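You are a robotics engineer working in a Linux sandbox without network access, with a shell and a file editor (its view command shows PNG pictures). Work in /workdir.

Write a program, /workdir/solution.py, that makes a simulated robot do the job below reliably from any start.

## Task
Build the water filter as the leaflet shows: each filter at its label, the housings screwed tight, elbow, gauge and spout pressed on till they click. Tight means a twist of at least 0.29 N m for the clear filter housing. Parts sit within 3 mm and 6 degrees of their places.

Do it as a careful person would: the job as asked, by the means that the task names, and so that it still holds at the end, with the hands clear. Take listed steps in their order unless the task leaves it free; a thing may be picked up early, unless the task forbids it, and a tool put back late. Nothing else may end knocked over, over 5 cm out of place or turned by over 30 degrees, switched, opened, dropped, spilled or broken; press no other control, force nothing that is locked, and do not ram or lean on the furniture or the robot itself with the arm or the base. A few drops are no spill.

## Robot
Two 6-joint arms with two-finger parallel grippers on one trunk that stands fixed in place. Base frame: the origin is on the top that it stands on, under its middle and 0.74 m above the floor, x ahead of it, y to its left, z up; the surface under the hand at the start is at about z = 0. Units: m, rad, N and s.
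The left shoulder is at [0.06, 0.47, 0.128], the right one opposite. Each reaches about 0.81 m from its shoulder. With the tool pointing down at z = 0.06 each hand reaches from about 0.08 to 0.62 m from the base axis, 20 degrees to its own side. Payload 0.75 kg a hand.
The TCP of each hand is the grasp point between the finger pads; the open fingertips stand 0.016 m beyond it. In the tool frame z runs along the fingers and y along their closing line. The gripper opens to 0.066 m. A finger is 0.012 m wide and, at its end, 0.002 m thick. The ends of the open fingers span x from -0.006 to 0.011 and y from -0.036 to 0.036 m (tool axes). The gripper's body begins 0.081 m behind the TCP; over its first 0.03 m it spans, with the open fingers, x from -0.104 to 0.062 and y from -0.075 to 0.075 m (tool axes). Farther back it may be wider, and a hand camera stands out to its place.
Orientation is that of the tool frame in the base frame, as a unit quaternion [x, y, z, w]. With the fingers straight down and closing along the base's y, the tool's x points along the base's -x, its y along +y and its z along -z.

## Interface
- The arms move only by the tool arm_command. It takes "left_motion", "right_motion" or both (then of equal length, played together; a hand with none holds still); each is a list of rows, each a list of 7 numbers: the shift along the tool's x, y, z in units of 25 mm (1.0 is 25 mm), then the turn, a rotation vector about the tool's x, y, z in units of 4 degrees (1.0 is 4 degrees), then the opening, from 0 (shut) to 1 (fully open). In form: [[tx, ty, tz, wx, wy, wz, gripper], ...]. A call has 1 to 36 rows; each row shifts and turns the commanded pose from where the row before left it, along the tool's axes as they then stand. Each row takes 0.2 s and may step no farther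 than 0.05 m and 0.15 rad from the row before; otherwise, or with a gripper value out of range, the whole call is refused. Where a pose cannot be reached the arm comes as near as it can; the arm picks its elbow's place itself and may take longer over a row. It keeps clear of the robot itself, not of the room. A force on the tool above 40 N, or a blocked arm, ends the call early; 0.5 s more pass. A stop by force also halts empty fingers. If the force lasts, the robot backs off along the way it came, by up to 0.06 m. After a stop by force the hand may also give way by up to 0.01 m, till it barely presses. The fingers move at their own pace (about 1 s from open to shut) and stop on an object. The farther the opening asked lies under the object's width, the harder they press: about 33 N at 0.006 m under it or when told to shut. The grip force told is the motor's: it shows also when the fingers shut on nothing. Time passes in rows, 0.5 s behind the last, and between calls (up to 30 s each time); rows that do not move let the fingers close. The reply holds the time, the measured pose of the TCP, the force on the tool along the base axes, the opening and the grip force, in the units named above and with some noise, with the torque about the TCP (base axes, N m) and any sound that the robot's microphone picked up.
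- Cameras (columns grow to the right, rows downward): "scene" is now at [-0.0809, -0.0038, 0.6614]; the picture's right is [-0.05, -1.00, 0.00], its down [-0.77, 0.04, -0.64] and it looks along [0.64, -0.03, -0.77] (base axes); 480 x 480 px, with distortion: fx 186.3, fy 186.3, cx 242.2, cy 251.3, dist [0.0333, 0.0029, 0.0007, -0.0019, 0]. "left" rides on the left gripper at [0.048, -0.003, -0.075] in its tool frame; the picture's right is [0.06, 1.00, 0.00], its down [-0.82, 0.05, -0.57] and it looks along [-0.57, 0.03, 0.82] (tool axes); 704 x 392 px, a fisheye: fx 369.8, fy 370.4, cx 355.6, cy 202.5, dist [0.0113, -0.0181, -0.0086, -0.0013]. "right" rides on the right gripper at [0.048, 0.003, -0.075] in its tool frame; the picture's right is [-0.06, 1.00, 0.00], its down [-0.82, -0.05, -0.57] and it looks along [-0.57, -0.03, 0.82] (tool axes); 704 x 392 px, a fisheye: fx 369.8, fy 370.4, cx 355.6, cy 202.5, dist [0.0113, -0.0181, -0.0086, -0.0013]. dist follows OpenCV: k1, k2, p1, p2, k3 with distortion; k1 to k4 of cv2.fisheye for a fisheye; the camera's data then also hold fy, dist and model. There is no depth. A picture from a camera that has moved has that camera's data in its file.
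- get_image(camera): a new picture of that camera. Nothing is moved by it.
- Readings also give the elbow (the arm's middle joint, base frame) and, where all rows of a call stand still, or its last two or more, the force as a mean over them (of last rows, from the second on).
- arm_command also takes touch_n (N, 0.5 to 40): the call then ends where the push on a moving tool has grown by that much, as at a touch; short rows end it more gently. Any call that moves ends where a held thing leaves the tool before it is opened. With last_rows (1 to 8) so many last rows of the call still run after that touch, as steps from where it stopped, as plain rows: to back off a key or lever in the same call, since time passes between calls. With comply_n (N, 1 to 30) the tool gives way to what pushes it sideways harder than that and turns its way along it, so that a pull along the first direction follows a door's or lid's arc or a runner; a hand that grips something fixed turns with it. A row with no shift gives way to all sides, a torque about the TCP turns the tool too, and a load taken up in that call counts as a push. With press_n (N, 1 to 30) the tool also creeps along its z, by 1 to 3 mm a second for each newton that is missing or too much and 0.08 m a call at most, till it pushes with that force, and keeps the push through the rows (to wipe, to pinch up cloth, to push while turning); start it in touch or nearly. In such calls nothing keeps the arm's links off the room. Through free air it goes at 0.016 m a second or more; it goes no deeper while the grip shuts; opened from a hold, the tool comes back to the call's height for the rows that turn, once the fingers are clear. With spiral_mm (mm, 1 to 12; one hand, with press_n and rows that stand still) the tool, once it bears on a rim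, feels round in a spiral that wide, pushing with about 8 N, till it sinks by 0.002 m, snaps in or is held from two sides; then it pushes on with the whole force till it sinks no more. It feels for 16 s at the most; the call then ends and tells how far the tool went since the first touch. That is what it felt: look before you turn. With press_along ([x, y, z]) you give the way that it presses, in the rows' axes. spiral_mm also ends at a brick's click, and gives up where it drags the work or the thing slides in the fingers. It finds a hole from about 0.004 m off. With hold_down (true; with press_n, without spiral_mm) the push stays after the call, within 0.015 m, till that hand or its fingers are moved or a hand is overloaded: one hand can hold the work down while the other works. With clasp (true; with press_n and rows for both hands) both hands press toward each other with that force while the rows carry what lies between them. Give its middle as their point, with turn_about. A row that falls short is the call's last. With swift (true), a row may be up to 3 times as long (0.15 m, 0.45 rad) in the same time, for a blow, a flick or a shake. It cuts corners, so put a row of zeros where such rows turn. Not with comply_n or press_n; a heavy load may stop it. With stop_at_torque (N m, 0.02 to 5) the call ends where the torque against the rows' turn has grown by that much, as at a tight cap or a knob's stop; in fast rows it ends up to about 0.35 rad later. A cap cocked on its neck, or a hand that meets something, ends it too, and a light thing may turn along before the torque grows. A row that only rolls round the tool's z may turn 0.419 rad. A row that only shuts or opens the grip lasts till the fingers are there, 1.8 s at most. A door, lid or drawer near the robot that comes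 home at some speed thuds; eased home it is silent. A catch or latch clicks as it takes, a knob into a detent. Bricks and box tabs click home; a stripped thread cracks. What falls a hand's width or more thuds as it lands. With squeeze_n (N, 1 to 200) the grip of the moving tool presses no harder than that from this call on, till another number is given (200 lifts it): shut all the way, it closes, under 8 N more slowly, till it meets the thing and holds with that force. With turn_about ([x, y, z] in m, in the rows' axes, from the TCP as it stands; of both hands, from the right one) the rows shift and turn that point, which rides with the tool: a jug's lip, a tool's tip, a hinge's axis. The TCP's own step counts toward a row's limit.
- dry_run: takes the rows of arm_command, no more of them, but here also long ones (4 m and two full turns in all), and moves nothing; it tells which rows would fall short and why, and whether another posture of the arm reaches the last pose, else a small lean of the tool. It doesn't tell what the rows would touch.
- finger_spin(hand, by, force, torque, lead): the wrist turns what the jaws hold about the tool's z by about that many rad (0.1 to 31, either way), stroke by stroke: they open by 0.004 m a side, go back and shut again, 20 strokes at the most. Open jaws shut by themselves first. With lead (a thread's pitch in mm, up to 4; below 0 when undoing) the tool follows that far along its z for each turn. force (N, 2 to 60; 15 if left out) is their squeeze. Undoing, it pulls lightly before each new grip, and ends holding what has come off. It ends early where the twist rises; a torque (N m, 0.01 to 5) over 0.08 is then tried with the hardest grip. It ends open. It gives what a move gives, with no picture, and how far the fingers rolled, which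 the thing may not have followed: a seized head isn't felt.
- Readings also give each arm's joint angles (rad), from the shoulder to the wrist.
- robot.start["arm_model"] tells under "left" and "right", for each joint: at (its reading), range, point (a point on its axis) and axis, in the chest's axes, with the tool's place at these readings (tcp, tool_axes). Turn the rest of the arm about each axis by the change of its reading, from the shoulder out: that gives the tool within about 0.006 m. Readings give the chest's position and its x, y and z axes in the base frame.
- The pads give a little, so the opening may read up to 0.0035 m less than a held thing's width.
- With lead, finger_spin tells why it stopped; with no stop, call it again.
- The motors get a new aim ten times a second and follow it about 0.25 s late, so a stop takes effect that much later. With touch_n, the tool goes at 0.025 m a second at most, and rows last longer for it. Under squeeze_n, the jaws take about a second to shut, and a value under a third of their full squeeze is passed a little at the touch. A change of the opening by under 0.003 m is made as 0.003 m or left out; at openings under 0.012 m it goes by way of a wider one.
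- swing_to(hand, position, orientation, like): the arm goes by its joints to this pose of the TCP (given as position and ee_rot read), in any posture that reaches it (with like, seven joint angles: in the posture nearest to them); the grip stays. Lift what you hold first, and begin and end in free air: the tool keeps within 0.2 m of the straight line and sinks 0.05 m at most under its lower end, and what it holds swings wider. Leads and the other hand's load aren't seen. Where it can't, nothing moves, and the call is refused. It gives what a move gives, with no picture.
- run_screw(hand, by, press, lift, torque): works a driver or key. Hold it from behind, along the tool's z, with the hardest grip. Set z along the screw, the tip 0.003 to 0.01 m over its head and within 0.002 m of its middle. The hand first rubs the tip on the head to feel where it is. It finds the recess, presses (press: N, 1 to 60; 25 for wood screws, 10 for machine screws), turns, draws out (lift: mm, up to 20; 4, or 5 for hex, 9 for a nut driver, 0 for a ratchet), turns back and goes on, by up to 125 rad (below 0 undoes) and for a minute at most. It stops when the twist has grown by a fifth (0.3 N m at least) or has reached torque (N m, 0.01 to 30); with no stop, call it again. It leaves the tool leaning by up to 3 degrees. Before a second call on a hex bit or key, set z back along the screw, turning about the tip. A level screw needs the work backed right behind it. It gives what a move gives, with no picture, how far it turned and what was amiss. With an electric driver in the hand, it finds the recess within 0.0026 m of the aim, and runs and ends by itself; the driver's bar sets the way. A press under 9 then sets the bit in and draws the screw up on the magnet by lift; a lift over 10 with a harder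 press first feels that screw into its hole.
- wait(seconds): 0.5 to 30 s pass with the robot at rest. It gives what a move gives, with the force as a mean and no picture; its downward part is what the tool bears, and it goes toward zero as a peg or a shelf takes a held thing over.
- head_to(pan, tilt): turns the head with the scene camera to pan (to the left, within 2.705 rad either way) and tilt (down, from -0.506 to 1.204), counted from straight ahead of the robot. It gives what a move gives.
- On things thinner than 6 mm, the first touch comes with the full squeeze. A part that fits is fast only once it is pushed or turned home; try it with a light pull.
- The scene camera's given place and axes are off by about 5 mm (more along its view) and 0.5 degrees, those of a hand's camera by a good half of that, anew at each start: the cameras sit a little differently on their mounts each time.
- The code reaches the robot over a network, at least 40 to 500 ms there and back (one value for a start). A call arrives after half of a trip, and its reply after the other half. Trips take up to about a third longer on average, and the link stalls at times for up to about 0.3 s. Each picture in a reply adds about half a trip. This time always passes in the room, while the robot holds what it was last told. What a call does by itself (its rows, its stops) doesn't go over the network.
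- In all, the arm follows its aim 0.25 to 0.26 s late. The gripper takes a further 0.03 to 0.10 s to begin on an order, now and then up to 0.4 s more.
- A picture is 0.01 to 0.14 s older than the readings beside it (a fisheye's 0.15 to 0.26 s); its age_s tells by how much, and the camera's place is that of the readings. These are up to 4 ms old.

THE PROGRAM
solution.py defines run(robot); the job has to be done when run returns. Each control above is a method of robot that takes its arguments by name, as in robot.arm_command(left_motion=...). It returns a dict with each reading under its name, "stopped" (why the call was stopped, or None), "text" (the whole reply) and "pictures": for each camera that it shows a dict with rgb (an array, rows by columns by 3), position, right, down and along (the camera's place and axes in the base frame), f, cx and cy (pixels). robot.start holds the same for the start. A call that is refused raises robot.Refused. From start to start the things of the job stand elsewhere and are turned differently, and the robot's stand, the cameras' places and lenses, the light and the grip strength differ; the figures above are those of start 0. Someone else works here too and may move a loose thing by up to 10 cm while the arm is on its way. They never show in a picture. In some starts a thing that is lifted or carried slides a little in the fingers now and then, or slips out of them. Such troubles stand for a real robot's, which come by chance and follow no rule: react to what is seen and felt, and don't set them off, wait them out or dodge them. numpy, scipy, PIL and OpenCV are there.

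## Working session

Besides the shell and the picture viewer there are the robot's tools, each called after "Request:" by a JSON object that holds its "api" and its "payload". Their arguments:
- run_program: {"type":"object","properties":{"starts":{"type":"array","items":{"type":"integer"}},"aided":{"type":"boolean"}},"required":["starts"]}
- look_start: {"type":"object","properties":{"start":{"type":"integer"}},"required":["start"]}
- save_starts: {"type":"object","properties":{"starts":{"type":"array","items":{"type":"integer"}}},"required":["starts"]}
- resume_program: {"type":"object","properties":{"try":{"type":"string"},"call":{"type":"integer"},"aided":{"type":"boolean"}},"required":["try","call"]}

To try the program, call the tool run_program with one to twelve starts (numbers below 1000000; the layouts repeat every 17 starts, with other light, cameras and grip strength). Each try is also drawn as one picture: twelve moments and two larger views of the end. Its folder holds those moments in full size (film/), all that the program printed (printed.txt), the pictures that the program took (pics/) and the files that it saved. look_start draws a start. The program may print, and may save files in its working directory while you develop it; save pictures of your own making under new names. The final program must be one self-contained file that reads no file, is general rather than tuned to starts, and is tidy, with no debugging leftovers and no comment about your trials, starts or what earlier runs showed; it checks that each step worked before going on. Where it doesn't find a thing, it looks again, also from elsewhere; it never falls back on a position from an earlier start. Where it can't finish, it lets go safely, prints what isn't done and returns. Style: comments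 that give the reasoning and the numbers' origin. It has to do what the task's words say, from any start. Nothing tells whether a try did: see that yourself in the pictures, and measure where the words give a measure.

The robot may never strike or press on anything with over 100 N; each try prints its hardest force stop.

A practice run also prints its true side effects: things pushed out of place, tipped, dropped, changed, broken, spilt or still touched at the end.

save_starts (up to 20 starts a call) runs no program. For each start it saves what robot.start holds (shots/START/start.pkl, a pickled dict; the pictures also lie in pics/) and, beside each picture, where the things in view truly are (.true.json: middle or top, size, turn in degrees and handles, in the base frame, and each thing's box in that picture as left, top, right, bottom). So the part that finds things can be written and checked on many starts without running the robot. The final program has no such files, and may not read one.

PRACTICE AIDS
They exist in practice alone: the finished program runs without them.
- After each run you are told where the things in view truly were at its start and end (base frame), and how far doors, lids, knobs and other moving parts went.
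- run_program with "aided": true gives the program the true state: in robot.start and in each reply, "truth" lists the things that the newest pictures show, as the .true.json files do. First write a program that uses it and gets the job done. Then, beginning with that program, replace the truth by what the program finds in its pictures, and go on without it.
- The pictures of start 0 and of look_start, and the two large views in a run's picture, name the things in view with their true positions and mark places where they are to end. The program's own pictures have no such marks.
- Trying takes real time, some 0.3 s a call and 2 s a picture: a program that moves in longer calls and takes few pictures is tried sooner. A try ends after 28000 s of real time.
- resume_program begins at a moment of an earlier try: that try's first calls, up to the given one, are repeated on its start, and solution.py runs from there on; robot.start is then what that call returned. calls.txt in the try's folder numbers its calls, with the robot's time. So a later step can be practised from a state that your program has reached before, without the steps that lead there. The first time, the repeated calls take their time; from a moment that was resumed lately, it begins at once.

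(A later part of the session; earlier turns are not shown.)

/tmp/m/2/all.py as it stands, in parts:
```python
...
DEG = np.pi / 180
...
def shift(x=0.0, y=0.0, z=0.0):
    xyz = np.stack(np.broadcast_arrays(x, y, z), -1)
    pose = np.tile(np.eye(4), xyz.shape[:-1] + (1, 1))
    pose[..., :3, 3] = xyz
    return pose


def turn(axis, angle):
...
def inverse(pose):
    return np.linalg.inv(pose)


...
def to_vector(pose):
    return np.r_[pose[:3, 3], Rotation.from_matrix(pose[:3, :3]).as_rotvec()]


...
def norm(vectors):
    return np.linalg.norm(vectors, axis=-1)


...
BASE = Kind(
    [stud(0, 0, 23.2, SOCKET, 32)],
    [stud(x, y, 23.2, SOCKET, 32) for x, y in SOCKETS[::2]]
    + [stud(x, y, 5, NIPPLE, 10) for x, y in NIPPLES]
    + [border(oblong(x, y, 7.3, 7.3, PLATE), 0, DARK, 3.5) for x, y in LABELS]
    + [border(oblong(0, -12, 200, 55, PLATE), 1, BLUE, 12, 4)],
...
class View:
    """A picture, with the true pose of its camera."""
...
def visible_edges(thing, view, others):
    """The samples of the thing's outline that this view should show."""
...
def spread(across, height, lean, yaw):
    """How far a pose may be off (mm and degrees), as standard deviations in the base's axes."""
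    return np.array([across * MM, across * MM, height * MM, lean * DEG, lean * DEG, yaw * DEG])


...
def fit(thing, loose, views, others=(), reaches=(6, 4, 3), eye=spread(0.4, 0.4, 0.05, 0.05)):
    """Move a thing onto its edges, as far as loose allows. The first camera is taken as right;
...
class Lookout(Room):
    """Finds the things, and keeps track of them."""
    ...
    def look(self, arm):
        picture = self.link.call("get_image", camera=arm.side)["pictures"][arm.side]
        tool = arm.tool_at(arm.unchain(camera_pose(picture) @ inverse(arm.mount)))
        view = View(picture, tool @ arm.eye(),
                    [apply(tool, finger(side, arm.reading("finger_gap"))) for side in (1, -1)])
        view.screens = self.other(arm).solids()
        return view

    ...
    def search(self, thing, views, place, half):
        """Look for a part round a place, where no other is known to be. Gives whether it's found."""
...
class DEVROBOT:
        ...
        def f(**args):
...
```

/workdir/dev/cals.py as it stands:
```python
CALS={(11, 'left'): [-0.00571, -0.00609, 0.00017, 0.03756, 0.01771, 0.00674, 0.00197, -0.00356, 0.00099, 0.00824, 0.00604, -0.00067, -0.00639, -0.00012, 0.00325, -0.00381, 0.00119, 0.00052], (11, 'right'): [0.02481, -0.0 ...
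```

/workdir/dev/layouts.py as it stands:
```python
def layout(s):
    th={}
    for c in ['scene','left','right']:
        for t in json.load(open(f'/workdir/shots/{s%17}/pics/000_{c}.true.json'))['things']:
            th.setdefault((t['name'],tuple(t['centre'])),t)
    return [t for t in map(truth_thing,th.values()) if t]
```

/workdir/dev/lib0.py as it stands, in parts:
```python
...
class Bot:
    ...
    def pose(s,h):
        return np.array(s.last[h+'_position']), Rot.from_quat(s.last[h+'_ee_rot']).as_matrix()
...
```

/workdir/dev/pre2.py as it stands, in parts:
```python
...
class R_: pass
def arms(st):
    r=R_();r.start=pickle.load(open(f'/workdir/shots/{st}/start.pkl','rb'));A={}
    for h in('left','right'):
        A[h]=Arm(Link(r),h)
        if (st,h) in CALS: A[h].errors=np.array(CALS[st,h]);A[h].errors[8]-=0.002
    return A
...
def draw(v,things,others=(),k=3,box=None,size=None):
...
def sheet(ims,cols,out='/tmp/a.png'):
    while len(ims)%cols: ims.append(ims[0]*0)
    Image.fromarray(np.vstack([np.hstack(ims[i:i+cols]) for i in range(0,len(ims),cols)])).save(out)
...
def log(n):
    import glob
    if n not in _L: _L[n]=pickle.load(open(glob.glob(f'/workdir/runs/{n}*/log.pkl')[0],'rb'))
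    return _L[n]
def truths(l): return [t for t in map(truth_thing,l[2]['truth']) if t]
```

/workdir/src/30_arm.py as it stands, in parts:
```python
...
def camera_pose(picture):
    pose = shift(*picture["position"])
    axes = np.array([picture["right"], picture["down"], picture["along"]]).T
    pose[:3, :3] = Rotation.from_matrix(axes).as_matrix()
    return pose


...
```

Request:
{"api": "run_program", "payload": {"starts": [0,1,2,3,4,5,7,8,9,10,12,14], "aided": true}}

```text
start 0: the program ran to its end; ended at 78 s after 41 calls; force stops 0; side effects: none; picture: runs/018_start0/film.png
truly, at the start (base frame, m): filter base middle [0.282, -0.078, 0.034], turned -145.0 degrees; sealing ring middle [0.284, 0.254, 0.014], turned -90.0 degrees; white sediment filter middle [0.384, -0.339, 0.054], turned -82.0 degrees; sealing ring middle [0.374, 0.254, 0.014], turned -90.0 degrees; black carbon filter middle [0.473, -0.326, 0.054], turned -82.0 degrees; sealing ring middle [0.464, 0.253, 0.014], turned -90.0 degrees; orange resin filter middle [0.309, -0.343, 0.054], turned -122.0 degrees; clear filter housing middle [0.285, 0.35, 0.065], turned -90.0 degrees; clear filter housing middle [0.375, 0.35, 0.065], turned -90.0 degrees; clear filter housing middle [0.465, 0.349, 0.065], turned -90.0 degrees; inlet elbow middle [0.303, -0.444, 0.022], turned -82.0 degrees; pressure gauge middle [0.368, -0.435, 0.022], turned -82.0 degrees; swan neck spout middle [0.494, -0.422, 0.098], turned 98.0 degrees; grey tray middle [0.375, 0.302, 0.007], turned -90.0 degrees; grey tray middle [0.391, -0.387, 0.01], turned -82.0 degrees; water filter leaflet middle [0.623, -0.035, 0.133], turned -90.0 degrees
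truly, at the end (base frame, m): filter base middle [0.282, -0.078, 0.034], turned -145.0 degrees; sealing ring middle [0.284, 0.254, 0.014], turned -90.0 degrees; white sediment filter middle [0.384, -0.339, 0.054], turned -82.0 degrees; sealing ring middle [0.374, 0.254, 0.014], turned -90.0 degrees; black carbon filter middle [0.473, -0.326, 0.054], turned -82.0 degrees; sealing ring middle [0.464, 0.253, 0.014], turned -90.0 degrees; orange resin filter middle [0.309, -0.343, 0.054], turned -122.0 degrees; clear filter housing middle [0.285, 0.35, 0.065], turned -90.0 degrees; clear filter housing middle [0.375, 0.35, 0.065], turned -90.0 degrees; clear filter housing middle [0.465, 0.349, 0.065], turned -90.0 degrees; inlet elbow middle [0.303, -0.444, 0.022], turned -82.0 degrees; pressure gauge middle [0.368, -0.435, 0.022], turned -82.0 degrees; swan neck spout middle [0.494, -0.422, 0.098], turned 98.0 degrees; grey tray middle [0.391, -0.387, 0.01], turned -82.0 degrees; grey tray middle [0.375, 0.302, 0.007], turned -90.0 degrees

start 1: the program ran to its end; ended at 84 s after 41 calls; force stops 0; side effects: none; picture: runs/018_start1/film.png
truly, at the start (base frame, m): filter base middle [0.343, 0.017, 0.034], turned -69.0 degrees; sealing ring middle [0.288, 0.307, 0.014], turned -90.0 degrees; white sediment filter middle [0.386, -0.282, 0.054], turned -90.0 degrees; sealing ring middle [0.378, 0.307, 0.014], turned -90.0 degrees; black carbon filter middle [0.476, -0.283, 0.054], turned -90.0 degrees; sealing ring middle [0.468, 0.307, 0.014], turned -90.0 degrees; orange resin filter middle [0.326, -0.252, 0.054], turned 155.0 degrees; clear filter housing middle [0.288, 0.403, 0.065], turned -90.0 degrees; clear filter housing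 middle [0.378, 0.403, 0.065], turned -90.0 degrees; clear filter housing middle [0.468, 0.403, 0.065], turned -90.0 degrees; inlet elbow middle [0.291, -0.373, 0.022], turned -90.0 degrees; pressure gauge middle [0.356, -0.375, 0.022], turned -90.0 degrees; swan neck spout middle [0.483, -0.381, 0.098], turned 90.0 degrees; grey tray middle [0.378, 0.355, 0.007], turned -90.0 degrees; water filter leaflet middle [0.591, 0.009, 0.133], turned -90.0 degrees; grey tray middle [0.386, -0.33, 0.01], turned -90.0 degrees
truly, at the end (base frame, m): filter base middle [0.343, 0.017, 0.034], turned -69.0 degrees; sealing ring middle [0.288, 0.307, 0.014], turned -90.0 degrees; white sediment filter middle [0.386, -0.282, 0.054], turned -90.0 degrees; sealing ring middle [0.378, 0.307, 0.014], turned -90.0 degrees; black carbon filter middle [0.476, -0.283, 0.054], turned -90.0 degrees; sealing ring middle [0.468, 0.307, 0.014], turned -90.0 degrees; orange resin filter middle [0.326, -0.252, 0.054], turned 155.0 degrees; clear filter housing middle [0.288, 0.403, 0.065], turned -90.0 degrees; clear filter housing middle [0.378, 0.403, 0.065], turned -90.0 degrees; clear filter housing middle [0.468, 0.403, 0.065], turned -90.0 degrees; inlet elbow middle [0.291, -0.373, 0.022], turned -90.0 degrees; pressure gauge middle [0.356, -0.375, 0.022], turned -90.0 degrees; swan neck spout middle [0.483, -0.381, 0.098], turned 90.0 degrees; grey tray middle [0.386, -0.33, 0.01], turned -90.0 degrees; grey tray middle [0.378, 0.355, 0.007], turned -90.0 degrees; folded teal t-shirt middle [0.184, 0.771, 0.03], turned -89.0 degrees

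start 2: the program ran to its end; ended at 84 s after 41 calls; force stops 0; side effects: none; picture: runs/018_start2/film.png
truly, at the start (base frame, m): filter base middle [0.295, -0.054, 0.034], turned -13.0 degrees; sealing ring middle [0.254, 0.307, 0.014], turned -94.0 degrees; white sediment filter middle [0.363, -0.263, 0.054], turned 51.0 degrees; sealing ring middle [0.344, 0.3, 0.014], turned -94.0 degrees; black carbon filter middle [0.475, -0.281, 0.054], turned -89.0 degrees; sealing ring middle [0.433, 0.293, 0.014], turned -94.0 degrees; orange resin filter middle [0.283, -0.265, 0.054], turned 48.0 degrees; clear filter housing middle [0.261, 0.403, 0.065], turned -94.0 degrees; clear filter housing middle [0.351, 0.396, 0.065], turned -94.0 degrees; clear filter housing middle [0.441, 0.389, 0.065], turned -94.0 degrees; inlet elbow middle [0.291, -0.375, 0.022], turned -89.0 degrees; pressure gauge middle [0.356, -0.376, 0.022], turned -89.0 degrees; swan neck spout middle [0.483, -0.379, 0.098], turned 91.0 degrees; grey tray middle [0.347, 0.348, 0.007], turned -94.0 degrees; water filter leaflet middle [0.624, 0.016, 0.133], turned -90.0 degrees; grey tray middle [0.385, -0.33, 0.01], turned -89.0 degrees
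truly, at the end (base frame, m): filter base middle [0.295, -0.054, 0.034], turned -13.0 degrees; sealing ring middle [0.254, 0.307, 0.014], turned -94.0 degrees; white sediment filter middle [0.363, -0.263, 0.054], turned 51.0 degrees; sealing ring middle [0.344, 0.3, 0.014], turned -94.0 degrees; black carbon filter middle [0.475, -0.281, 0.054], turned -89.0 degrees; sealing ring middle [0.433, 0.293, 0.014], turned -94.0 degrees; orange resin filter middle [0.283, -0.265, 0.054], turned 48.0 degrees; clear filter housing middle [0.261, 0.403, 0.065], turned -94.0 degrees; clear filter housing middle [0.351, 0.396, 0.065], turned -94.0 degrees; clear filter housing middle [0.441, 0.389, 0.065], turned -94.0 degrees; inlet elbow middle [0.291, -0.375, 0.022], turned -89.0 degrees; pressure gauge middle [0.356, -0.376, 0.022], turned -89.0 degrees; swan neck spout middle [0.483, -0.379, 0.098], turned 91.0 degrees; grey tray middle [0.347, 0.348, 0.007], turned -94.0 degrees; grey tray middle [0.385, -0.33, 0.01], turned -89.0 degrees; folded teal t-shirt middle [0.183, 0.771, 0.03], turned -89.0 degrees

start 3: the program ran to its end; ended at 90 s after 41 calls; force stops 0; side effects: none; picture: runs/018_start3/film.png
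truly, at the start (base frame, m): filter base middle [0.307, -0.036, 0.034], turned -91.0 degrees; sealing ring middle [0.215, 0.251, 0.014], turned -91.0 degrees; white sediment filter middle [0.358, -0.384, 0.054], turned 99.0 degrees; sealing ring middle [0.305, 0.25, 0.014], turned -91.0 degrees; black carbon filter middle [0.417, -0.328, 0.054], turned -87.0 degrees; sealing ring middle [0.395, 0.249, 0.014], turned -91.0 degrees; orange resin filter middle [0.27, -0.323, 0.054], turned -73.0 degrees; clear filter housing middle [0.217, 0.347, 0.065], turned -91.0 degrees; clear filter housing middle [0.307, 0.346, 0.065], turned -91.0 degrees; clear filter housing middle [0.397, 0.345, 0.065], turned -91.0 degrees; inlet elbow middle [0.237, -0.43, 0.022], turned -87.0 degrees; pressure gauge middle [0.302, -0.428, 0.022], turned -87.0 degrees; swan neck spout middle [0.43, -0.426, 0.098], turned 93.0 degrees; water filter leaflet middle [0.567, 0.005, 0.133], turned -91.0 degrees; grey tray middle [0.33, -0.381, 0.01], turned -87.0 degrees; grey tray middle [0.306, 0.298, 0.007], turned -91.0 degrees
truly, at the end (base frame, m): filter base middle [0.307, -0.036, 0.034], turned -91.0 degrees; sealing ring middle [0.215, 0.251, 0.014], turned -91.0 degrees; white sediment filter middle [0.358, -0.384, 0.054], turned 99.0 degrees; sealing ring middle [0.305, 0.25, 0.014], turned -91.0 degrees; black carbon filter middle [0.417, -0.328, 0.054], turned -87.0 degrees; sealing ring middle [0.395, 0.249, 0.014], turned -91.0 degrees; orange resin filter middle [0.27, -0.323, 0.054], turned -73.0 degrees; clear filter housing middle [0.217, 0.347, 0.065], turned -91.0 degrees; clear filter housing middle [0.307, 0.346, 0.065], turned -91.0 degrees; clear filter housing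 middle [0.397, 0.345, 0.065], turned -91.0 degrees; inlet elbow middle [0.237, -0.43, 0.022], turned -87.0 degrees; pressure gauge middle [0.302, -0.428, 0.022], turned -87.0 degrees; swan neck spout middle [0.43, -0.426, 0.098], turned 93.0 degrees; grey tray middle [0.33, -0.381, 0.01], turned -87.0 degrees; grey tray middle [0.306, 0.298, 0.007], turned -91.0 degrees

start 4: the program ran to its end; ended at 107 s after 47 calls; force stops 0; side effects: none; picture: runs/018_start4/film.png
truly, at the start (base frame, m): filter base middle [0.285, 0.022, 0.034], turned -141.0 degrees; sealing ring middle [0.285, 0.311, 0.014], turned -91.0 degrees; white sediment filter middle [0.399, -0.303, 0.054], turned -94.0 degrees; sealing ring middle [0.375, 0.309, 0.014], turned -91.0 degrees; black carbon filter middle [0.468, -0.267, 0.054], turned -90.0 degrees; sealing ring middle [0.465, 0.308, 0.014], turned -91.0 degrees; orange resin filter middle [0.278, -0.297, 0.054], turned 93.0 degrees; clear filter housing middle [0.287, 0.407, 0.065], turned -91.0 degrees; clear filter housing middle [0.377, 0.405, 0.065], turned -91.0 degrees; clear filter housing middle [0.467, 0.404, 0.065], turned -91.0 degrees; inlet elbow middle [0.283, -0.359, 0.022], turned -90.0 degrees; pressure gauge middle [0.348, -0.36, 0.022], turned -90.0 degrees; swan neck spout middle [0.475, -0.365, 0.098], turned 90.0 degrees; grey tray middle [0.376, 0.357, 0.007], turned -91.0 degrees; grey tray middle [0.378, -0.315, 0.01], turned -90.0 degrees; water filter leaflet middle [0.623, 0.015, 0.133], turned -90.0 degrees
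truly, at the end (base frame, m): filter base middle [0.285, 0.022, 0.034], turned -141.0 degrees; sealing ring middle [0.285, 0.311, 0.014], turned -91.0 degrees; white sediment filter middle [0.399, -0.303, 0.054], turned -94.0 degrees; sealing ring middle [0.375, 0.309, 0.014], turned -91.0 degrees; black carbon filter middle [0.468, -0.267, 0.054], turned -90.0 degrees; sealing ring middle [0.465, 0.308, 0.014], turned -91.0 degrees; orange resin filter middle [0.278, -0.297, 0.054], turned 93.0 degrees; clear filter housing middle [0.287, 0.407, 0.065], turned -91.0 degrees; clear filter housing middle [0.377, 0.405, 0.065], turned -91.0 degrees; clear filter housing middle [0.467, 0.404, 0.065], turned -91.0 degrees; inlet elbow middle [0.283, -0.359, 0.022], turned -90.0 degrees; pressure gauge middle [0.348, -0.36, 0.022], turned -90.0 degrees; swan neck spout middle [0.475, -0.365, 0.098], turned 90.0 degrees; grey tray middle [0.378, -0.315, 0.01], turned -90.0 degrees; grey tray middle [0.376, 0.357, 0.007], turned -91.0 degrees; water filter leaflet middle [0.623, 0.015, 0.133], turned -90.0 degrees

start 5: the program ran to its end; ended at 85 s after 41 calls; force stops 0; side effects: none; picture: runs/018_start5/film.png
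truly, at the start (base frame, m): filter base middle [0.272, 0.011, 0.034], turned -44.0 degrees; sealing ring middle [0.235, 0.31, 0.014], turned -90.0 degrees; white sediment filter middle [0.313, -0.246, 0.054], turned -73.0 degrees; sealing ring middle [0.325, 0.309, 0.014], turned -90.0 degrees; black carbon filter middle [0.418, -0.267, 0.054], turned -90.0 degrees; sealing ring middle [0.415, 0.309, 0.014], turned -90.0 degrees; orange resin filter middle [0.265, -0.302, 0.054], turned 178.0 degrees; clear filter housing middle [0.235, 0.406, 0.065], turned -90.0 degrees; clear filter housing middle [0.325, 0.405, 0.065], turned -90.0 degrees; clear filter housing middle [0.415, 0.405, 0.065], turned -90.0 degrees; inlet elbow middle [0.233, -0.359, 0.022], turned -90.0 degrees; pressure gauge middle [0.298, -0.36, 0.022], turned -90.0 degrees; swan neck spout middle [0.425, -0.365, 0.098], turned 90.0 degrees; grey tray middle [0.325, 0.357, 0.007], turned -90.0 degrees; grey tray middle [0.328, -0.315, 0.01], turned -90.0 degrees; water filter leaflet middle [0.58, 0.023, 0.133], turned -90.0 degrees
truly, at the end (base frame, m): filter base middle [0.272, 0.011, 0.034], turned -44.0 degrees; sealing ring middle [0.235, 0.31, 0.014], turned -90.0 degrees; white sediment filter middle [0.313, -0.246, 0.054], turned -73.0 degrees; sealing ring middle [0.325, 0.309, 0.014], turned -90.0 degrees; black carbon filter middle [0.418, -0.267, 0.054], turned -90.0 degrees; sealing ring middle [0.415, 0.309, 0.014], turned -90.0 degrees; orange resin filter middle [0.265, -0.302, 0.054], turned 178.0 degrees; clear filter housing middle [0.235, 0.406, 0.065], turned -90.0 degrees; clear filter housing middle [0.325, 0.405, 0.065], turned -90.0 degrees; clear filter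 housing middle [0.415, 0.405, 0.065], turned -90.0 degrees; inlet elbow middle [0.233, -0.359, 0.022], turned -90.0 degrees; pressure gauge middle [0.298, -0.36, 0.022], turned -90.0 degrees; swan neck spout middle [0.425, -0.365, 0.098], turned 90.0 degrees; grey tray middle [0.328, -0.315, 0.01], turned -90.0 degrees; grey tray middle [0.325, 0.357, 0.007], turned -90.0 degrees

start 7: the program ran to its end; ended at 83 s after 41 calls; force stops 0; side effects: none; picture: runs/018_start7/film.png
truly, at the start (base frame, m): filter base middle [0.295, -0.066, 0.034], turned 11.0 degrees; sealing ring middle [0.269, 0.302, 0.014], turned -91.0 degrees; white sediment filter middle [0.369, -0.291, 0.054], turned -87.0 degrees; sealing ring middle [0.359, 0.3, 0.014], turned -91.0 degrees; black carbon filter middle [0.459, -0.286, 0.054], turned -87.0 degrees; sealing ring middle [0.449, 0.299, 0.014], turned -91.0 degrees; orange resin filter middle [0.303, -0.306, 0.054], turned -17.0 degrees; clear filter housing middle [0.271, 0.398, 0.065], turned -91.0 degrees; clear filter housing middle [0.361, 0.396, 0.065], turned -91.0 degrees; clear filter housing middle [0.451, 0.395, 0.065], turned -91.0 degrees; inlet elbow middle [0.279, -0.388, 0.022], turned -87.0 degrees; pressure gauge middle [0.344, -0.386, 0.022], turned -87.0 degrees; swan neck spout middle [0.472, -0.384, 0.098], turned 93.0 degrees; grey tray middle [0.36, 0.348, 0.007], turned -91.0 degrees; grey tray middle [0.371, -0.339, 0.01], turned -87.0 degrees; water filter leaflet middle [0.63, 0.01, 0.133], turned -90.0 degrees
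truly, at the end (base frame, m): filter base middle [0.295, -0.066, 0.034], turned 11.0 degrees; sealing ring middle [0.269, 0.302, 0.014], turned -91.0 degrees; white sediment filter middle [0.369, -0.291, 0.054], turned -87.0 degrees; sealing ring middle [0.359, 0.3, 0.014], turned -91.0 degrees; black carbon filter middle [0.459, -0.286, 0.054], turned -87.0 degrees; sealing ring middle [0.449, 0.299, 0.014], turned -91.0 degrees; orange resin filter middle [0.303, -0.306, 0.054], turned -17.0 degrees; clear filter housing middle [0.271, 0.398, 0.065], turned -91.0 degrees; clear filter housing middle [0.361, 0.396, 0.065], turned -91.0 degrees; clear filter housing middle [0.451, 0.395, 0.065], turned -91.0 degrees; inlet elbow middle [0.279, -0.388, 0.022], turned -87.0 degrees; pressure gauge middle [0.344, -0.386, 0.022], turned -87.0 degrees; swan neck spout middle [0.472, -0.384, 0.098], turned 93.0 degrees; grey tray middle [0.371, -0.339, 0.01], turned -87.0 degrees; grey tray middle [0.36, 0.348, 0.007], turned -91.0 degrees; folded teal t-shirt middle [0.184, 0.771, 0.03], turned -89.0 degrees

start 8: the program ran to its end; ended at 102 s after 47 calls; force stops 0; side effects: none; picture: runs/018_start8/film.png
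truly, at the start (base frame, m): filter base middle [0.281, 0.106, 0.034], turned 34.0 degrees; sealing ring middle [0.283, 0.354, 0.014], turned -89.0 degrees; white sediment filter middle [0.368, -0.265, 0.054], turned 88.0 degrees; sealing ring middle [0.373, 0.356, 0.014], turned -89.0 degrees; black carbon filter middle [0.46, -0.241, 0.054], turned -92.0 degrees; sealing ring middle [0.463, 0.358, 0.014], turned -89.0 degrees; orange resin filter middle [0.318, -0.228, 0.054], turned -2.0 degrees; clear filter housing middle [0.281, 0.45, 0.065], turned -89.0 degrees; clear filter housing middle [0.371, 0.452, 0.065], turned -89.0 degrees; clear filter housing middle [0.461, 0.454, 0.065], turned -89.0 degrees; inlet elbow middle [0.272, -0.325, 0.022], turned -92.0 degrees; pressure gauge middle [0.337, -0.329, 0.022], turned -92.0 degrees; swan neck spout middle [0.464, -0.339, 0.098], turned 88.0 degrees; grey tray middle [0.368, -0.285, 0.01], turned -92.0 degrees; water filter leaflet middle [0.624, 0.05, 0.133], turned -91.0 degrees; grey tray middle [0.372, 0.404, 0.007], turned -89.0 degrees
truly, at the end (base frame, m): filter base middle [0.281, 0.106, 0.034], turned 34.0 degrees; sealing ring middle [0.283, 0.354, 0.014], turned -89.0 degrees; white sediment filter middle [0.368, -0.265, 0.054], turned 88.0 degrees; sealing ring middle [0.373, 0.356, 0.014], turned -89.0 degrees; black carbon filter middle [0.46, -0.241, 0.054], turned -92.0 degrees; sealing ring middle [0.463, 0.358, 0.014], turned -89.0 degrees; orange resin filter middle [0.318, -0.228, 0.054], turned -2.0 degrees; clear filter housing middle [0.281, 0.45, 0.065], turned -89.0 degrees; clear filter housing middle [0.371, 0.452, 0.065], turned -89.0 degrees; clear filter housing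 middle [0.461, 0.454, 0.065], turned -89.0 degrees; inlet elbow middle [0.272, -0.325, 0.022], turned -92.0 degrees; pressure gauge middle [0.337, -0.329, 0.022], turned -92.0 degrees; swan neck spout middle [0.464, -0.339, 0.098], turned 88.0 degrees; grey tray middle [0.368, -0.285, 0.01], turned -92.0 degrees; grey tray middle [0.372, 0.404, 0.007], turned -89.0 degrees; folded teal t-shirt middle [0.183, 0.821, 0.03], turned -89.0 degrees

start 9: the program ran to its end; ended at 80 s after 41 calls; force stops 0; side effects: none; picture: runs/018_start9/film.png
truly, at the start (base frame, m): filter base middle [0.264, 0.016, 0.034], turned 73.0 degrees; sealing ring middle [0.238, 0.307, 0.014], turned -90.0 degrees; white sediment filter middle [0.3, -0.32, 0.054], turned -152.0 degrees; sealing ring middle [0.328, 0.307, 0.014], turned -90.0 degrees; black carbon filter middle [0.42, -0.275, 0.054], turned -86.0 degrees; sealing ring middle [0.418, 0.307, 0.014], turned -90.0 degrees; orange resin filter middle [0.251, -0.275, 0.054], turned -120.0 degrees; clear filter housing middle [0.238, 0.403, 0.065], turned -90.0 degrees; clear filter housing middle [0.328, 0.403, 0.065], turned -90.0 degrees; clear filter housing middle [0.418, 0.403, 0.065], turned -90.0 degrees; inlet elbow middle [0.242, -0.38, 0.022], turned -86.0 degrees; pressure gauge middle [0.307, -0.376, 0.022], turned -86.0 degrees; swan neck spout middle [0.434, -0.372, 0.098], turned 94.0 degrees; grey tray middle [0.333, -0.329, 0.01], turned -86.0 degrees; grey tray middle [0.328, 0.355, 0.007], turned -90.0 degrees; water filter leaflet middle [0.582, 0.047, 0.133], turned -91.0 degrees
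truly, at the end (base frame, m): filter base middle [0.264, 0.016, 0.034], turned 73.0 degrees; sealing ring middle [0.238, 0.307, 0.014], turned -90.0 degrees; white sediment filter middle [0.3, -0.32, 0.054], turned -152.0 degrees; sealing ring middle [0.328, 0.307, 0.014], turned -90.0 degrees; black carbon filter middle [0.42, -0.275, 0.054], turned -86.0 degrees; sealing ring middle [0.418, 0.307, 0.014], turned -90.0 degrees; orange resin filter middle [0.251, -0.275, 0.054], turned -120.0 degrees; clear filter housing middle [0.238, 0.403, 0.065], turned -90.0 degrees; clear filter housing middle [0.328, 0.403, 0.065], turned -90.0 degrees; clear filter housing middle [0.418, 0.403, 0.065], turned -90.0 degrees; inlet elbow middle [0.242, -0.38, 0.022], turned -86.0 degrees; pressure gauge middle [0.307, -0.376, 0.022], turned -86.0 degrees; swan neck spout middle [0.434, -0.372, 0.098], turned 94.0 degrees; grey tray middle [0.328, 0.355, 0.007], turned -90.0 degrees; grey tray middle [0.333, -0.329, 0.01], turned -86.0 degrees; folded teal t-shirt middle [0.134, 0.771, 0.03], turned -89.0 degrees

start 10: the program ran to its end; ended at 104 s after 41 calls; force stops 0; side effects: none; picture: runs/018_start10/film.png
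truly, at the start (base frame, m): filter base middle [0.324, 0.012, 0.034], turned 133.0 degrees; sealing ring middle [0.282, 0.306, 0.014], turned -91.0 degrees; white sediment filter middle [0.33, -0.303, 0.054], turned 3.0 degrees; sealing ring middle [0.372, 0.305, 0.014], turned -91.0 degrees; black carbon filter middle [0.453, -0.273, 0.054], turned -92.0 degrees; sealing ring middle [0.462, 0.303, 0.014], turned -91.0 degrees; orange resin filter middle [0.276, -0.236, 0.054], turned -168.0 degrees; clear filter housing middle [0.283, 0.402, 0.065], turned -91.0 degrees; clear filter housing middle [0.373, 0.4, 0.065], turned -91.0 degrees; clear filter housing middle [0.463, 0.399, 0.065], turned -91.0 degrees; inlet elbow middle [0.264, -0.357, 0.022], turned -92.0 degrees; pressure gauge middle [0.329, -0.361, 0.022], turned -92.0 degrees; swan neck spout middle [0.456, -0.371, 0.098], turned 88.0 degrees; grey tray middle [0.361, -0.317, 0.01], turned -92.0 degrees; grey tray middle [0.373, 0.353, 0.007], turned -91.0 degrees; water filter leaflet middle [0.623, 0.015, 0.133], turned -90.0 degrees
truly, at the end (base frame, m): filter base middle [0.324, 0.012, 0.034], turned 133.0 degrees; sealing ring middle [0.282, 0.306, 0.014], turned -91.0 degrees; white sediment filter middle [0.33, -0.303, 0.054], turned 3.0 degrees; sealing ring middle [0.372, 0.305, 0.014], turned -91.0 degrees; black carbon filter middle [0.453, -0.273, 0.054], turned -92.0 degrees; sealing ring middle [0.462, 0.303, 0.014], turned -91.0 degrees; orange resin filter middle [0.276, -0.236, 0.054], turned -168.0 degrees; clear filter housing middle [0.283, 0.402, 0.065], turned -91.0 degrees; clear filter housing middle [0.373, 0.4, 0.065], turned -91.0 degrees; clear filter housing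 middle [0.463, 0.399, 0.065], turned -91.0 degrees; inlet elbow middle [0.264, -0.357, 0.022], turned -92.0 degrees; pressure gauge middle [0.329, -0.361, 0.022], turned -92.0 degrees; swan neck spout middle [0.456, -0.371, 0.098], turned 88.0 degrees; grey tray middle [0.373, 0.353, 0.007], turned -91.0 degrees; grey tray middle [0.361, -0.317, 0.01], turned -92.0 degrees

start 12: the program ran to its end; ended at 81 s after 41 calls; force stops 0; side effects: none; picture: runs/018_start12/film.png
truly, at the start (base frame, m): filter base middle [0.288, 0.008, 0.034], turned 157.0 degrees; sealing ring middle [0.245, 0.258, 0.014], turned -101.0 degrees; white sediment filter middle [0.397, -0.34, 0.054], turned 142.0 degrees; sealing ring middle [0.333, 0.241, 0.014], turned -101.0 degrees; black carbon filter middle [0.472, -0.326, 0.054], turned -91.0 degrees; sealing ring middle [0.422, 0.224, 0.014], turned -101.0 degrees; orange resin filter middle [0.319, -0.319, 0.054], turned -27.0 degrees; clear filter housing middle [0.263, 0.352, 0.065], turned -101.0 degrees; clear filter housing middle [0.351, 0.335, 0.065], turned -101.0 degrees; clear filter housing middle [0.44, 0.318, 0.065], turned -101.0 degrees; inlet elbow middle [0.285, -0.414, 0.022], turned -91.0 degrees; pressure gauge middle [0.35, -0.417, 0.022], turned -91.0 degrees; swan neck spout middle [0.477, -0.424, 0.098], turned 89.0 degrees; grey tray middle [0.342, 0.288, 0.007], turned -101.0 degrees; water filter leaflet middle [0.626, -0.011, 0.133], turned -89.0 degrees; grey tray middle [0.381, -0.372, 0.01], turned -91.0 degrees
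truly, at the end (base frame, m): filter base middle [0.288, 0.008, 0.034], turned 157.0 degrees; sealing ring middle [0.245, 0.258, 0.014], turned -101.0 degrees; white sediment filter middle [0.397, -0.34, 0.054], turned 142.0 degrees; sealing ring middle [0.333, 0.241, 0.014], turned -101.0 degrees; black carbon filter middle [0.472, -0.326, 0.054], turned -91.0 degrees; sealing ring middle [0.422, 0.224, 0.014], turned -101.0 degrees; orange resin filter middle [0.319, -0.319, 0.054], turned -27.0 degrees; clear filter housing middle [0.263, 0.352, 0.065], turned -101.0 degrees; clear filter housing middle [0.351, 0.335, 0.065], turned -101.0 degrees; clear filter housing middle [0.44, 0.318, 0.065], turned -101.0 degrees; inlet elbow middle [0.285, -0.414, 0.022], turned -91.0 degrees; pressure gauge middle [0.35, -0.417, 0.022], turned -91.0 degrees; swan neck spout middle [0.477, -0.424, 0.098], turned 89.0 degrees; grey tray middle [0.381, -0.372, 0.01], turned -91.0 degrees; grey tray middle [0.342, 0.288, 0.007], turned -101.0 degrees

start 14: the program ran to its end; ended at 118 s after 53 calls; force stops 0; side effects: none; picture: runs/018_start14/film.png
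truly, at the start (base frame, m): filter base middle [0.349, 0.025, 0.034], turned -92.0 degrees; sealing ring middle [0.288, 0.307, 0.014], turned -90.0 degrees; white sediment filter middle [0.379, -0.301, 0.054], turned -90.0 degrees; sealing ring middle [0.378, 0.307, 0.014], turned -90.0 degrees; black carbon filter middle [0.447, -0.276, 0.054], turned -86.0 degrees; sealing ring middle [0.468, 0.307, 0.014], turned -90.0 degrees; orange resin filter middle [0.274, -0.271, 0.054], turned 148.0 degrees; clear filter housing middle [0.288, 0.403, 0.065], turned -90.0 degrees; clear filter housing middle [0.378, 0.403, 0.065], turned -90.0 degrees; clear filter housing middle [0.468, 0.403, 0.065], turned -90.0 degrees; inlet elbow middle [0.269, -0.382, 0.022], turned -86.0 degrees; pressure gauge middle [0.334, -0.378, 0.022], turned -86.0 degrees; swan neck spout middle [0.461, -0.373, 0.098], turned 94.0 degrees; grey tray middle [0.36, -0.331, 0.01], turned -86.0 degrees; grey tray middle [0.378, 0.355, 0.007], turned -90.0 degrees; water filter leaflet middle [0.603, 0.011, 0.133], turned -89.0 degrees
truly, at the end (base frame, m): filter base middle [0.349, 0.025, 0.034], turned -92.0 degrees; sealing ring middle [0.288, 0.307, 0.014], turned -90.0 degrees; white sediment filter middle [0.379, -0.301, 0.054], turned -90.0 degrees; sealing ring middle [0.378, 0.307, 0.014], turned -90.0 degrees; black carbon filter middle [0.447, -0.276, 0.054], turned -86.0 degrees; sealing ring middle [0.468, 0.307, 0.014], turned -90.0 degrees; orange resin filter middle [0.274, -0.271, 0.054], turned 148.0 degrees; clear filter housing middle [0.288, 0.403, 0.065], turned -90.0 degrees; clear filter housing middle [0.378, 0.403, 0.065], turned -90.0 degrees; clear filter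 housing middle [0.468, 0.403, 0.065], turned -90.0 degrees; inlet elbow middle [0.269, -0.382, 0.022], turned -86.0 degrees; pressure gauge middle [0.334, -0.378, 0.022], turned -86.0 degrees; swan neck spout middle [0.461, -0.373, 0.098], turned 94.0 degrees; grey tray middle [0.36, -0.331, 0.01], turned -86.0 degrees; grey tray middle [0.378, 0.355, 0.007], turned -90.0 degrees
```

```bash
cd /workdir; cat > dev/s1.py <<'E'
import re,sys,glob,pickle
for d in sorted(glob.glob(f'/workdir/runs/{sys.argv[1]}_*'),key=lambda d:int(d.split('start')[1])):
    t=open(d+'/out.txt').read();C=pickle.load(open(d+'/calls.pkl','rb'))
    o=[d.split('start')[1],'t%d+%d'%(C[0][3]%10000,C[-1][3]-C[0][3]),'leaf',*re.search(r'leaflet (\S+).*ERR (.*)',t).groups(),'cal %.2f'%min(map(float,re.findall(r'calibration base (\S+)',t))),'mf',re.findall(r'misfit (\S+)',t)[-1]]
    for n,sh,e,y in re.findall(r'search (\w+) (\S+).*ERR \[(.*?)\] ?([-\d.]*)',t):
        e=[float(v) for v in e.split()];o.append(n[0]+sh[1:]+('(%d,%d,%d)'%tuple(map(round,e)) if max(map(abs,e))>2.5 else '')+('y'+y if y and abs(float(y))>3 else ''))
    print(re.sub(' +',' ',' '.join(o)),'TB' if 'Traceback' in t else '')
E
python3 dev/s1.py 018; grep -h labels runs/018*/out.txt | head -4; grep -h '>>' runs/018*/out.txt | cut -c1-200 | head
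```

```text
[29 59s] labels [[266.0, 266.0, 266.0], [97.0, 100.0, 108.0], [252.0, 182.0, 107.0]]
[29 64s] labels [[264.0, 265.0, 266.0], [88.0, 92.0, 100.0], [215.0, 155.0, 67.0]]
[29 78s] labels [[259.0, 253.0, 247.0], [81.0, 78.0, 80.0], [266.0, 207.0, 127.0]]
[29 60s] labels [[235.0, 223.0, 205.0], [67.0, 63.0, 60.0], [229.0, 165.0, 90.0]]Traceback (most recent call last):
  File "/workdir/dev/s1.py", line 4, in <module>
    o=[d.split('start')[1],'t%d+%d'%(C[0][3]%10000,C[-1][3]-C[0][3]),'leaf',*re.search(r'leaflet (\S+).*ERR (.*)',t).groups(),'cal %.2f'%min(map(float,re.findall(r'calibration base (\S+)',t))),'mf',re.findall(r'misfit (\S+)',t)[-1]]
                                                                             ^^^^^^^^^^^^^^^^^^^^^^^^^^^^^^^^^^^^^^^^^^^^^^
AttributeError: 'NoneType' object has no attribute 'groups'
```

```bash
cd /workdir && sed -i "s/r'leaflet (\\\\S+).\*ERR (.\*)'/r'leaflet (\\\\S+).*?yaw (.*)'/" dev/s1.py; python3 dev/s1.py 018
```

```text
0 t6040+211 leaf 0.76 0.5 cal 0.78 mf 1.7 f.86 f.84 f.82(3,3,-1) s.63(3,0,-2)y4.8 g.82(3,0,-1) e.73(3,-1,1) h.80(-4,-1,-4) h.79(-4,0,-1) h.78(-4,1,0) r.96 r.95 r.94(-3,1,0) 
1 t5988+224 leaf 0.67 -0.0 cal 0.80 mf 2.2 f.89 f.84 f.73 s.54(4,2,-3) g.82(3,0,2) e.69(3,0,1) h.79 h.72 h.71 r.94 r.93 r.91 
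2 t6040+219 leaf 0.76 1.4 cal 0.83 mf 3.6 f.92 f.82(-3,0,-2) f.81 s.61(-1,-2,-3) g.79(-3,-1,-3) e.75(-3,-1,-2) h.75 h.75 h.74 r.94 r.92 r.89 
3 t5988+234 leaf 0.74 -1.5 cal 0.84 mf 3.2 f.82 f.73 f.71 s.62 g.72 e.59 h.71 h.69(0,1,-3) h.67 r.96 r.96 r.91 
4 t6099+239 leaf 0.76 0.1 cal 0.81 mf 2.2 f.79(-3,-1,-1) f.75 f.67(-3,-1,-1) s.31(-157,0,-2)y-146.7 g.80(-3,-2,-1) e.68(-3,-3,2) s.55(-3,-2,-1) h.74 h.73 h.72 r.96 r.93 r.90 
5 t6104+203 leaf 0.64 1.0 cal 0.79 mf 2.6 f.85(3,0,-2) f.84(3,1,-1) f.80 s.57(5,0,-3) g.75(4,-1,-2) e.76(3,-2,-1) h.78(-6,-1,-2) h.74(-6,0,-1) h.72(-6,0,-1) r.93(-5,-1,1) r.92(-6,1,0) r.90(-6,0,1) 
7 t6040+219 leaf 0.74 1.8 cal 0.79 mf 2.2 f.89 f.89 f.88 s.56 g.79 e.77 h.73 h.68(-2,1,-4) h.66 r.95 r.93(-2,1,-4) r.89 
8 t5988+271 leaf 0.71 -1.7 cal 0.82 mf 2.7 f.78(-4,-1,0) f.78(-4,0,0) f.69(-5,0,-1) s.31(-93,19,-1)y-114.8 g.67(-4,0,1) e.67(-4,-1,2)y3.5 s.65(-6,-1,-1) h.76 h.75 h.72 r.94 r.93 r.91 
9 t6105+203 leaf 0.76 -0.5 cal 0.77 mf 5.1 f.83 f.87 f.75 s.46 g.71 e.71 h.65(4,-1,-2) h.63(3,-1,-3) h.60(3,0,-3) r.94(3,-2,-2) r.91(3,-1,-2) r.91(4,-2,-1) 
10 t6101+229 leaf 0.66 1.1 cal 0.81 mf 3.2 f.92 f.90(-3,-1,1) f.89 s.64 g.81 e.49(-15,111,-4)y28.4 h.77 h.76 h.71 r.95 r.95 r.89 
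12 t6037+214 leaf 0.76 4.1 cal 0.82 mf 2.6 f.91 f.90 f.88(0,0,-3) s.74(-1,-2,-3) g.90 e.76 h.79(1,0,-3) h.78(0,-1,-3) h.76(1,-1,-3) r.96 r.96 r.95 
14 t5988+296 leaf 0.69 3.4 cal 0.77 mf 2.8 f.91 f.81 f.81 s.35(-175,90,-1)y-87.4 g.84 e.45(213,26,-4)y-13.6 s.33(-79,-32,-5)y142.8 s.46(-150,147,-2)y68.0 h.78 h.74 h.70(-2,-1,-3) r.96 r.93 r.90 
```

```bash
cd /workdir && cat >> dev/pre2.py <<'E'
import glob,re
class Run:
    def __init__(s,n,st):
        s.d=glob.glob(f'/workdir/runs/{n}_start{st}')[0];s.C=pickle.load(open(s.d+'/calls.pkl','rb'));s.st=st;s.text=open(s.d+'/out.txt').read()
        r=R_();r.start=s.C[0][2];r.Refused=KeyError;s.r=r;s.w=Lookout(r)
        E=re.findall(r'array\(\[(.*?)\]\)',s.text)
        for a,e in zip(s.w.arms,E[-2:]): a.errors=np.array(eval(e))/1000
        s.pics=[i for i,c in enumerate(s.C) if c[0]=='get_image']
        m=re.findall(r'calibrated base +at \[(.*?)\].*yaw (\S+)',s.text)[-1];b=shift(*np.array(m[0].split(),float)/1000)@turn('z',float(m[1])*DEG)
        s.G=b@inverse([t for t in layout(st) if t.kind is BASE][0].pose)
    def rgb(s,i):
        c=s.C[i][1]['camera'];f=sorted(f for f in glob.glob(s.d+'/pics/*.png') if not f.split('/')[-1].startswith('000'))
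        return np.array(Image.open(f[s.pics.index(i)]))
    def view(s,i):
        for c in s.C[1:i]:
            if isinstance(c[2],dict): s.w.link.state.update(c[2])
        h=s.C[i][1]['camera'];rep=copy.deepcopy(s.C[i][2]);rep['pictures'][h]['rgb']=s.rgb(i);s.r.get_image=lambda camera:rep
        v=View(rep['pictures'][h],camera_pose(rep['pictures'][h])) if h=='scene' else s.w.look(s.w.arms[h=='right']);v.rgb=rep['pictures'][h]['rgb'];return v
    def truth(s,i=None):
        T=layout(s.st) if i is None else [t for t in map(truth_thing,s.C[i][2]['truth']) if t]
        for t in T: t.pose=s.G@t.pose
        return T
E
cat > dev/c4.py <<'E'
exec(open('/workdir/dev/pre2.py').read())
ims=[]
for st in(14,4):
    R=Run('018',st);V=[R.view(i) for i in R.pics[13:16]];T=R.truth()
    for n in('spout','elbow'):
        t=[t for t in T if t.name==n][0];print(fit(t,spread(4,2,t.kind.lean,3),V,T)[0])
        ims+=[draw(v,[t],T,size=300) for v in V]
sheet(ims,6)
E
python3 dev/c4.py
```

```text
0.7678571428571429
0.7
0.5714285714285714
0.6403508771929824
```

View /tmp/a.png

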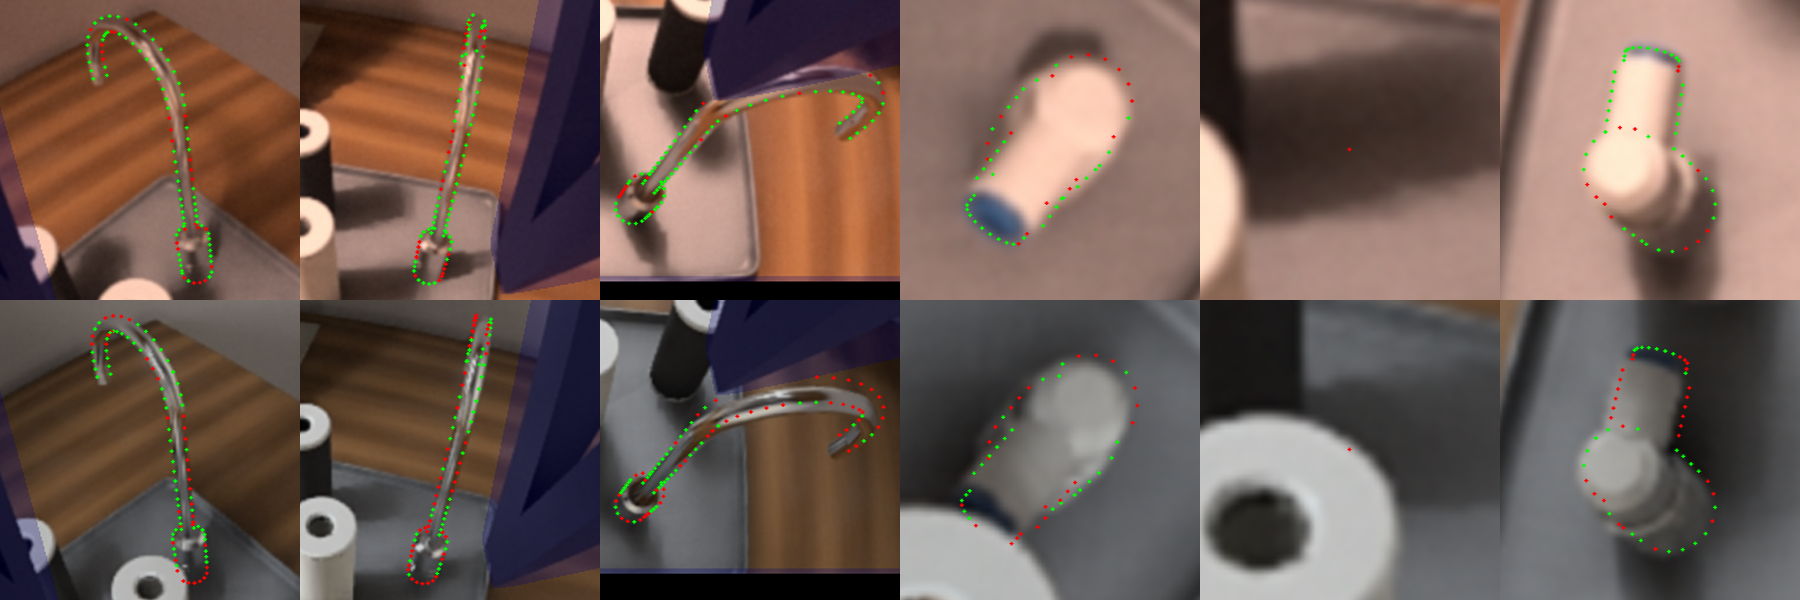

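```bash
cd /workdir && cat > dev/c5.py <<'E'
exec(open('/workdir/dev/pre2.py').read())
A=arms(11);ims=[];n=sys.argv[1];C=[]
for run in sys.argv[2].split(','):
  for i,l in enumerate(log(run)):
    if l[1]=='scene': continue
    v=view(A,l);T=truths(l)
    for t in [t for t in T if t.name==n]:
        e=visible_edges(t,v,T);d=v.pose[:3,3]-t.place
        if len(e)>0.3*len(t.kind.edges) and norm(d)<float(sys.argv[3]) and t.tilt<6 and all(norm(d-c[0])>0.03 for c in C): C.append((d,run,i,v,t,T))
for d,run,i,v,t,T in C[:8]:
    p0=t.pose;m=fit(t,spread(3,1,1,3),[v],T,(8,5,3))[0]
    print(run,i,'el %.0f d %.0f'%(np.arcsin(d[2]/norm(d))/DEG,norm(d)*1000),'%.2f'%m,(t.place-p0[:3,3])*1000,to_vector(inverse(p0)@t.pose)[3:]/DEG)
    ims.append(draw(v,[t],T,size=400))
sheet(ims,4)
E
python3 dev/c5.py elbow 014,015 0.22
```

```text
014 1 el 76 d 161 0.54 [ 0.85 -0.68  1.44] [ 0.14 -1.    0.44]
014 2 el 71 d 120 0.46 [ 0.78 -0.38  1.94] [-0.18  0.4  -0.4 ]
014 8 el 71 d 118 0.50 [ 0.44 -1.53  1.3 ] [0.42 0.37 0.22]
014 19 el 78 d 170 0.56 [ 0.24 -0.76  1.04] [ 0.69 -0.62  1.05]
015 1 el 52 d 137 0.63 [-0.53 -2.19  0.33] [-0.56  0.34 -1.68]
015 2 el 59 d 171 0.68 [-1.03 -0.54 -0.05] [-0.17 -0.27  0.26]
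```

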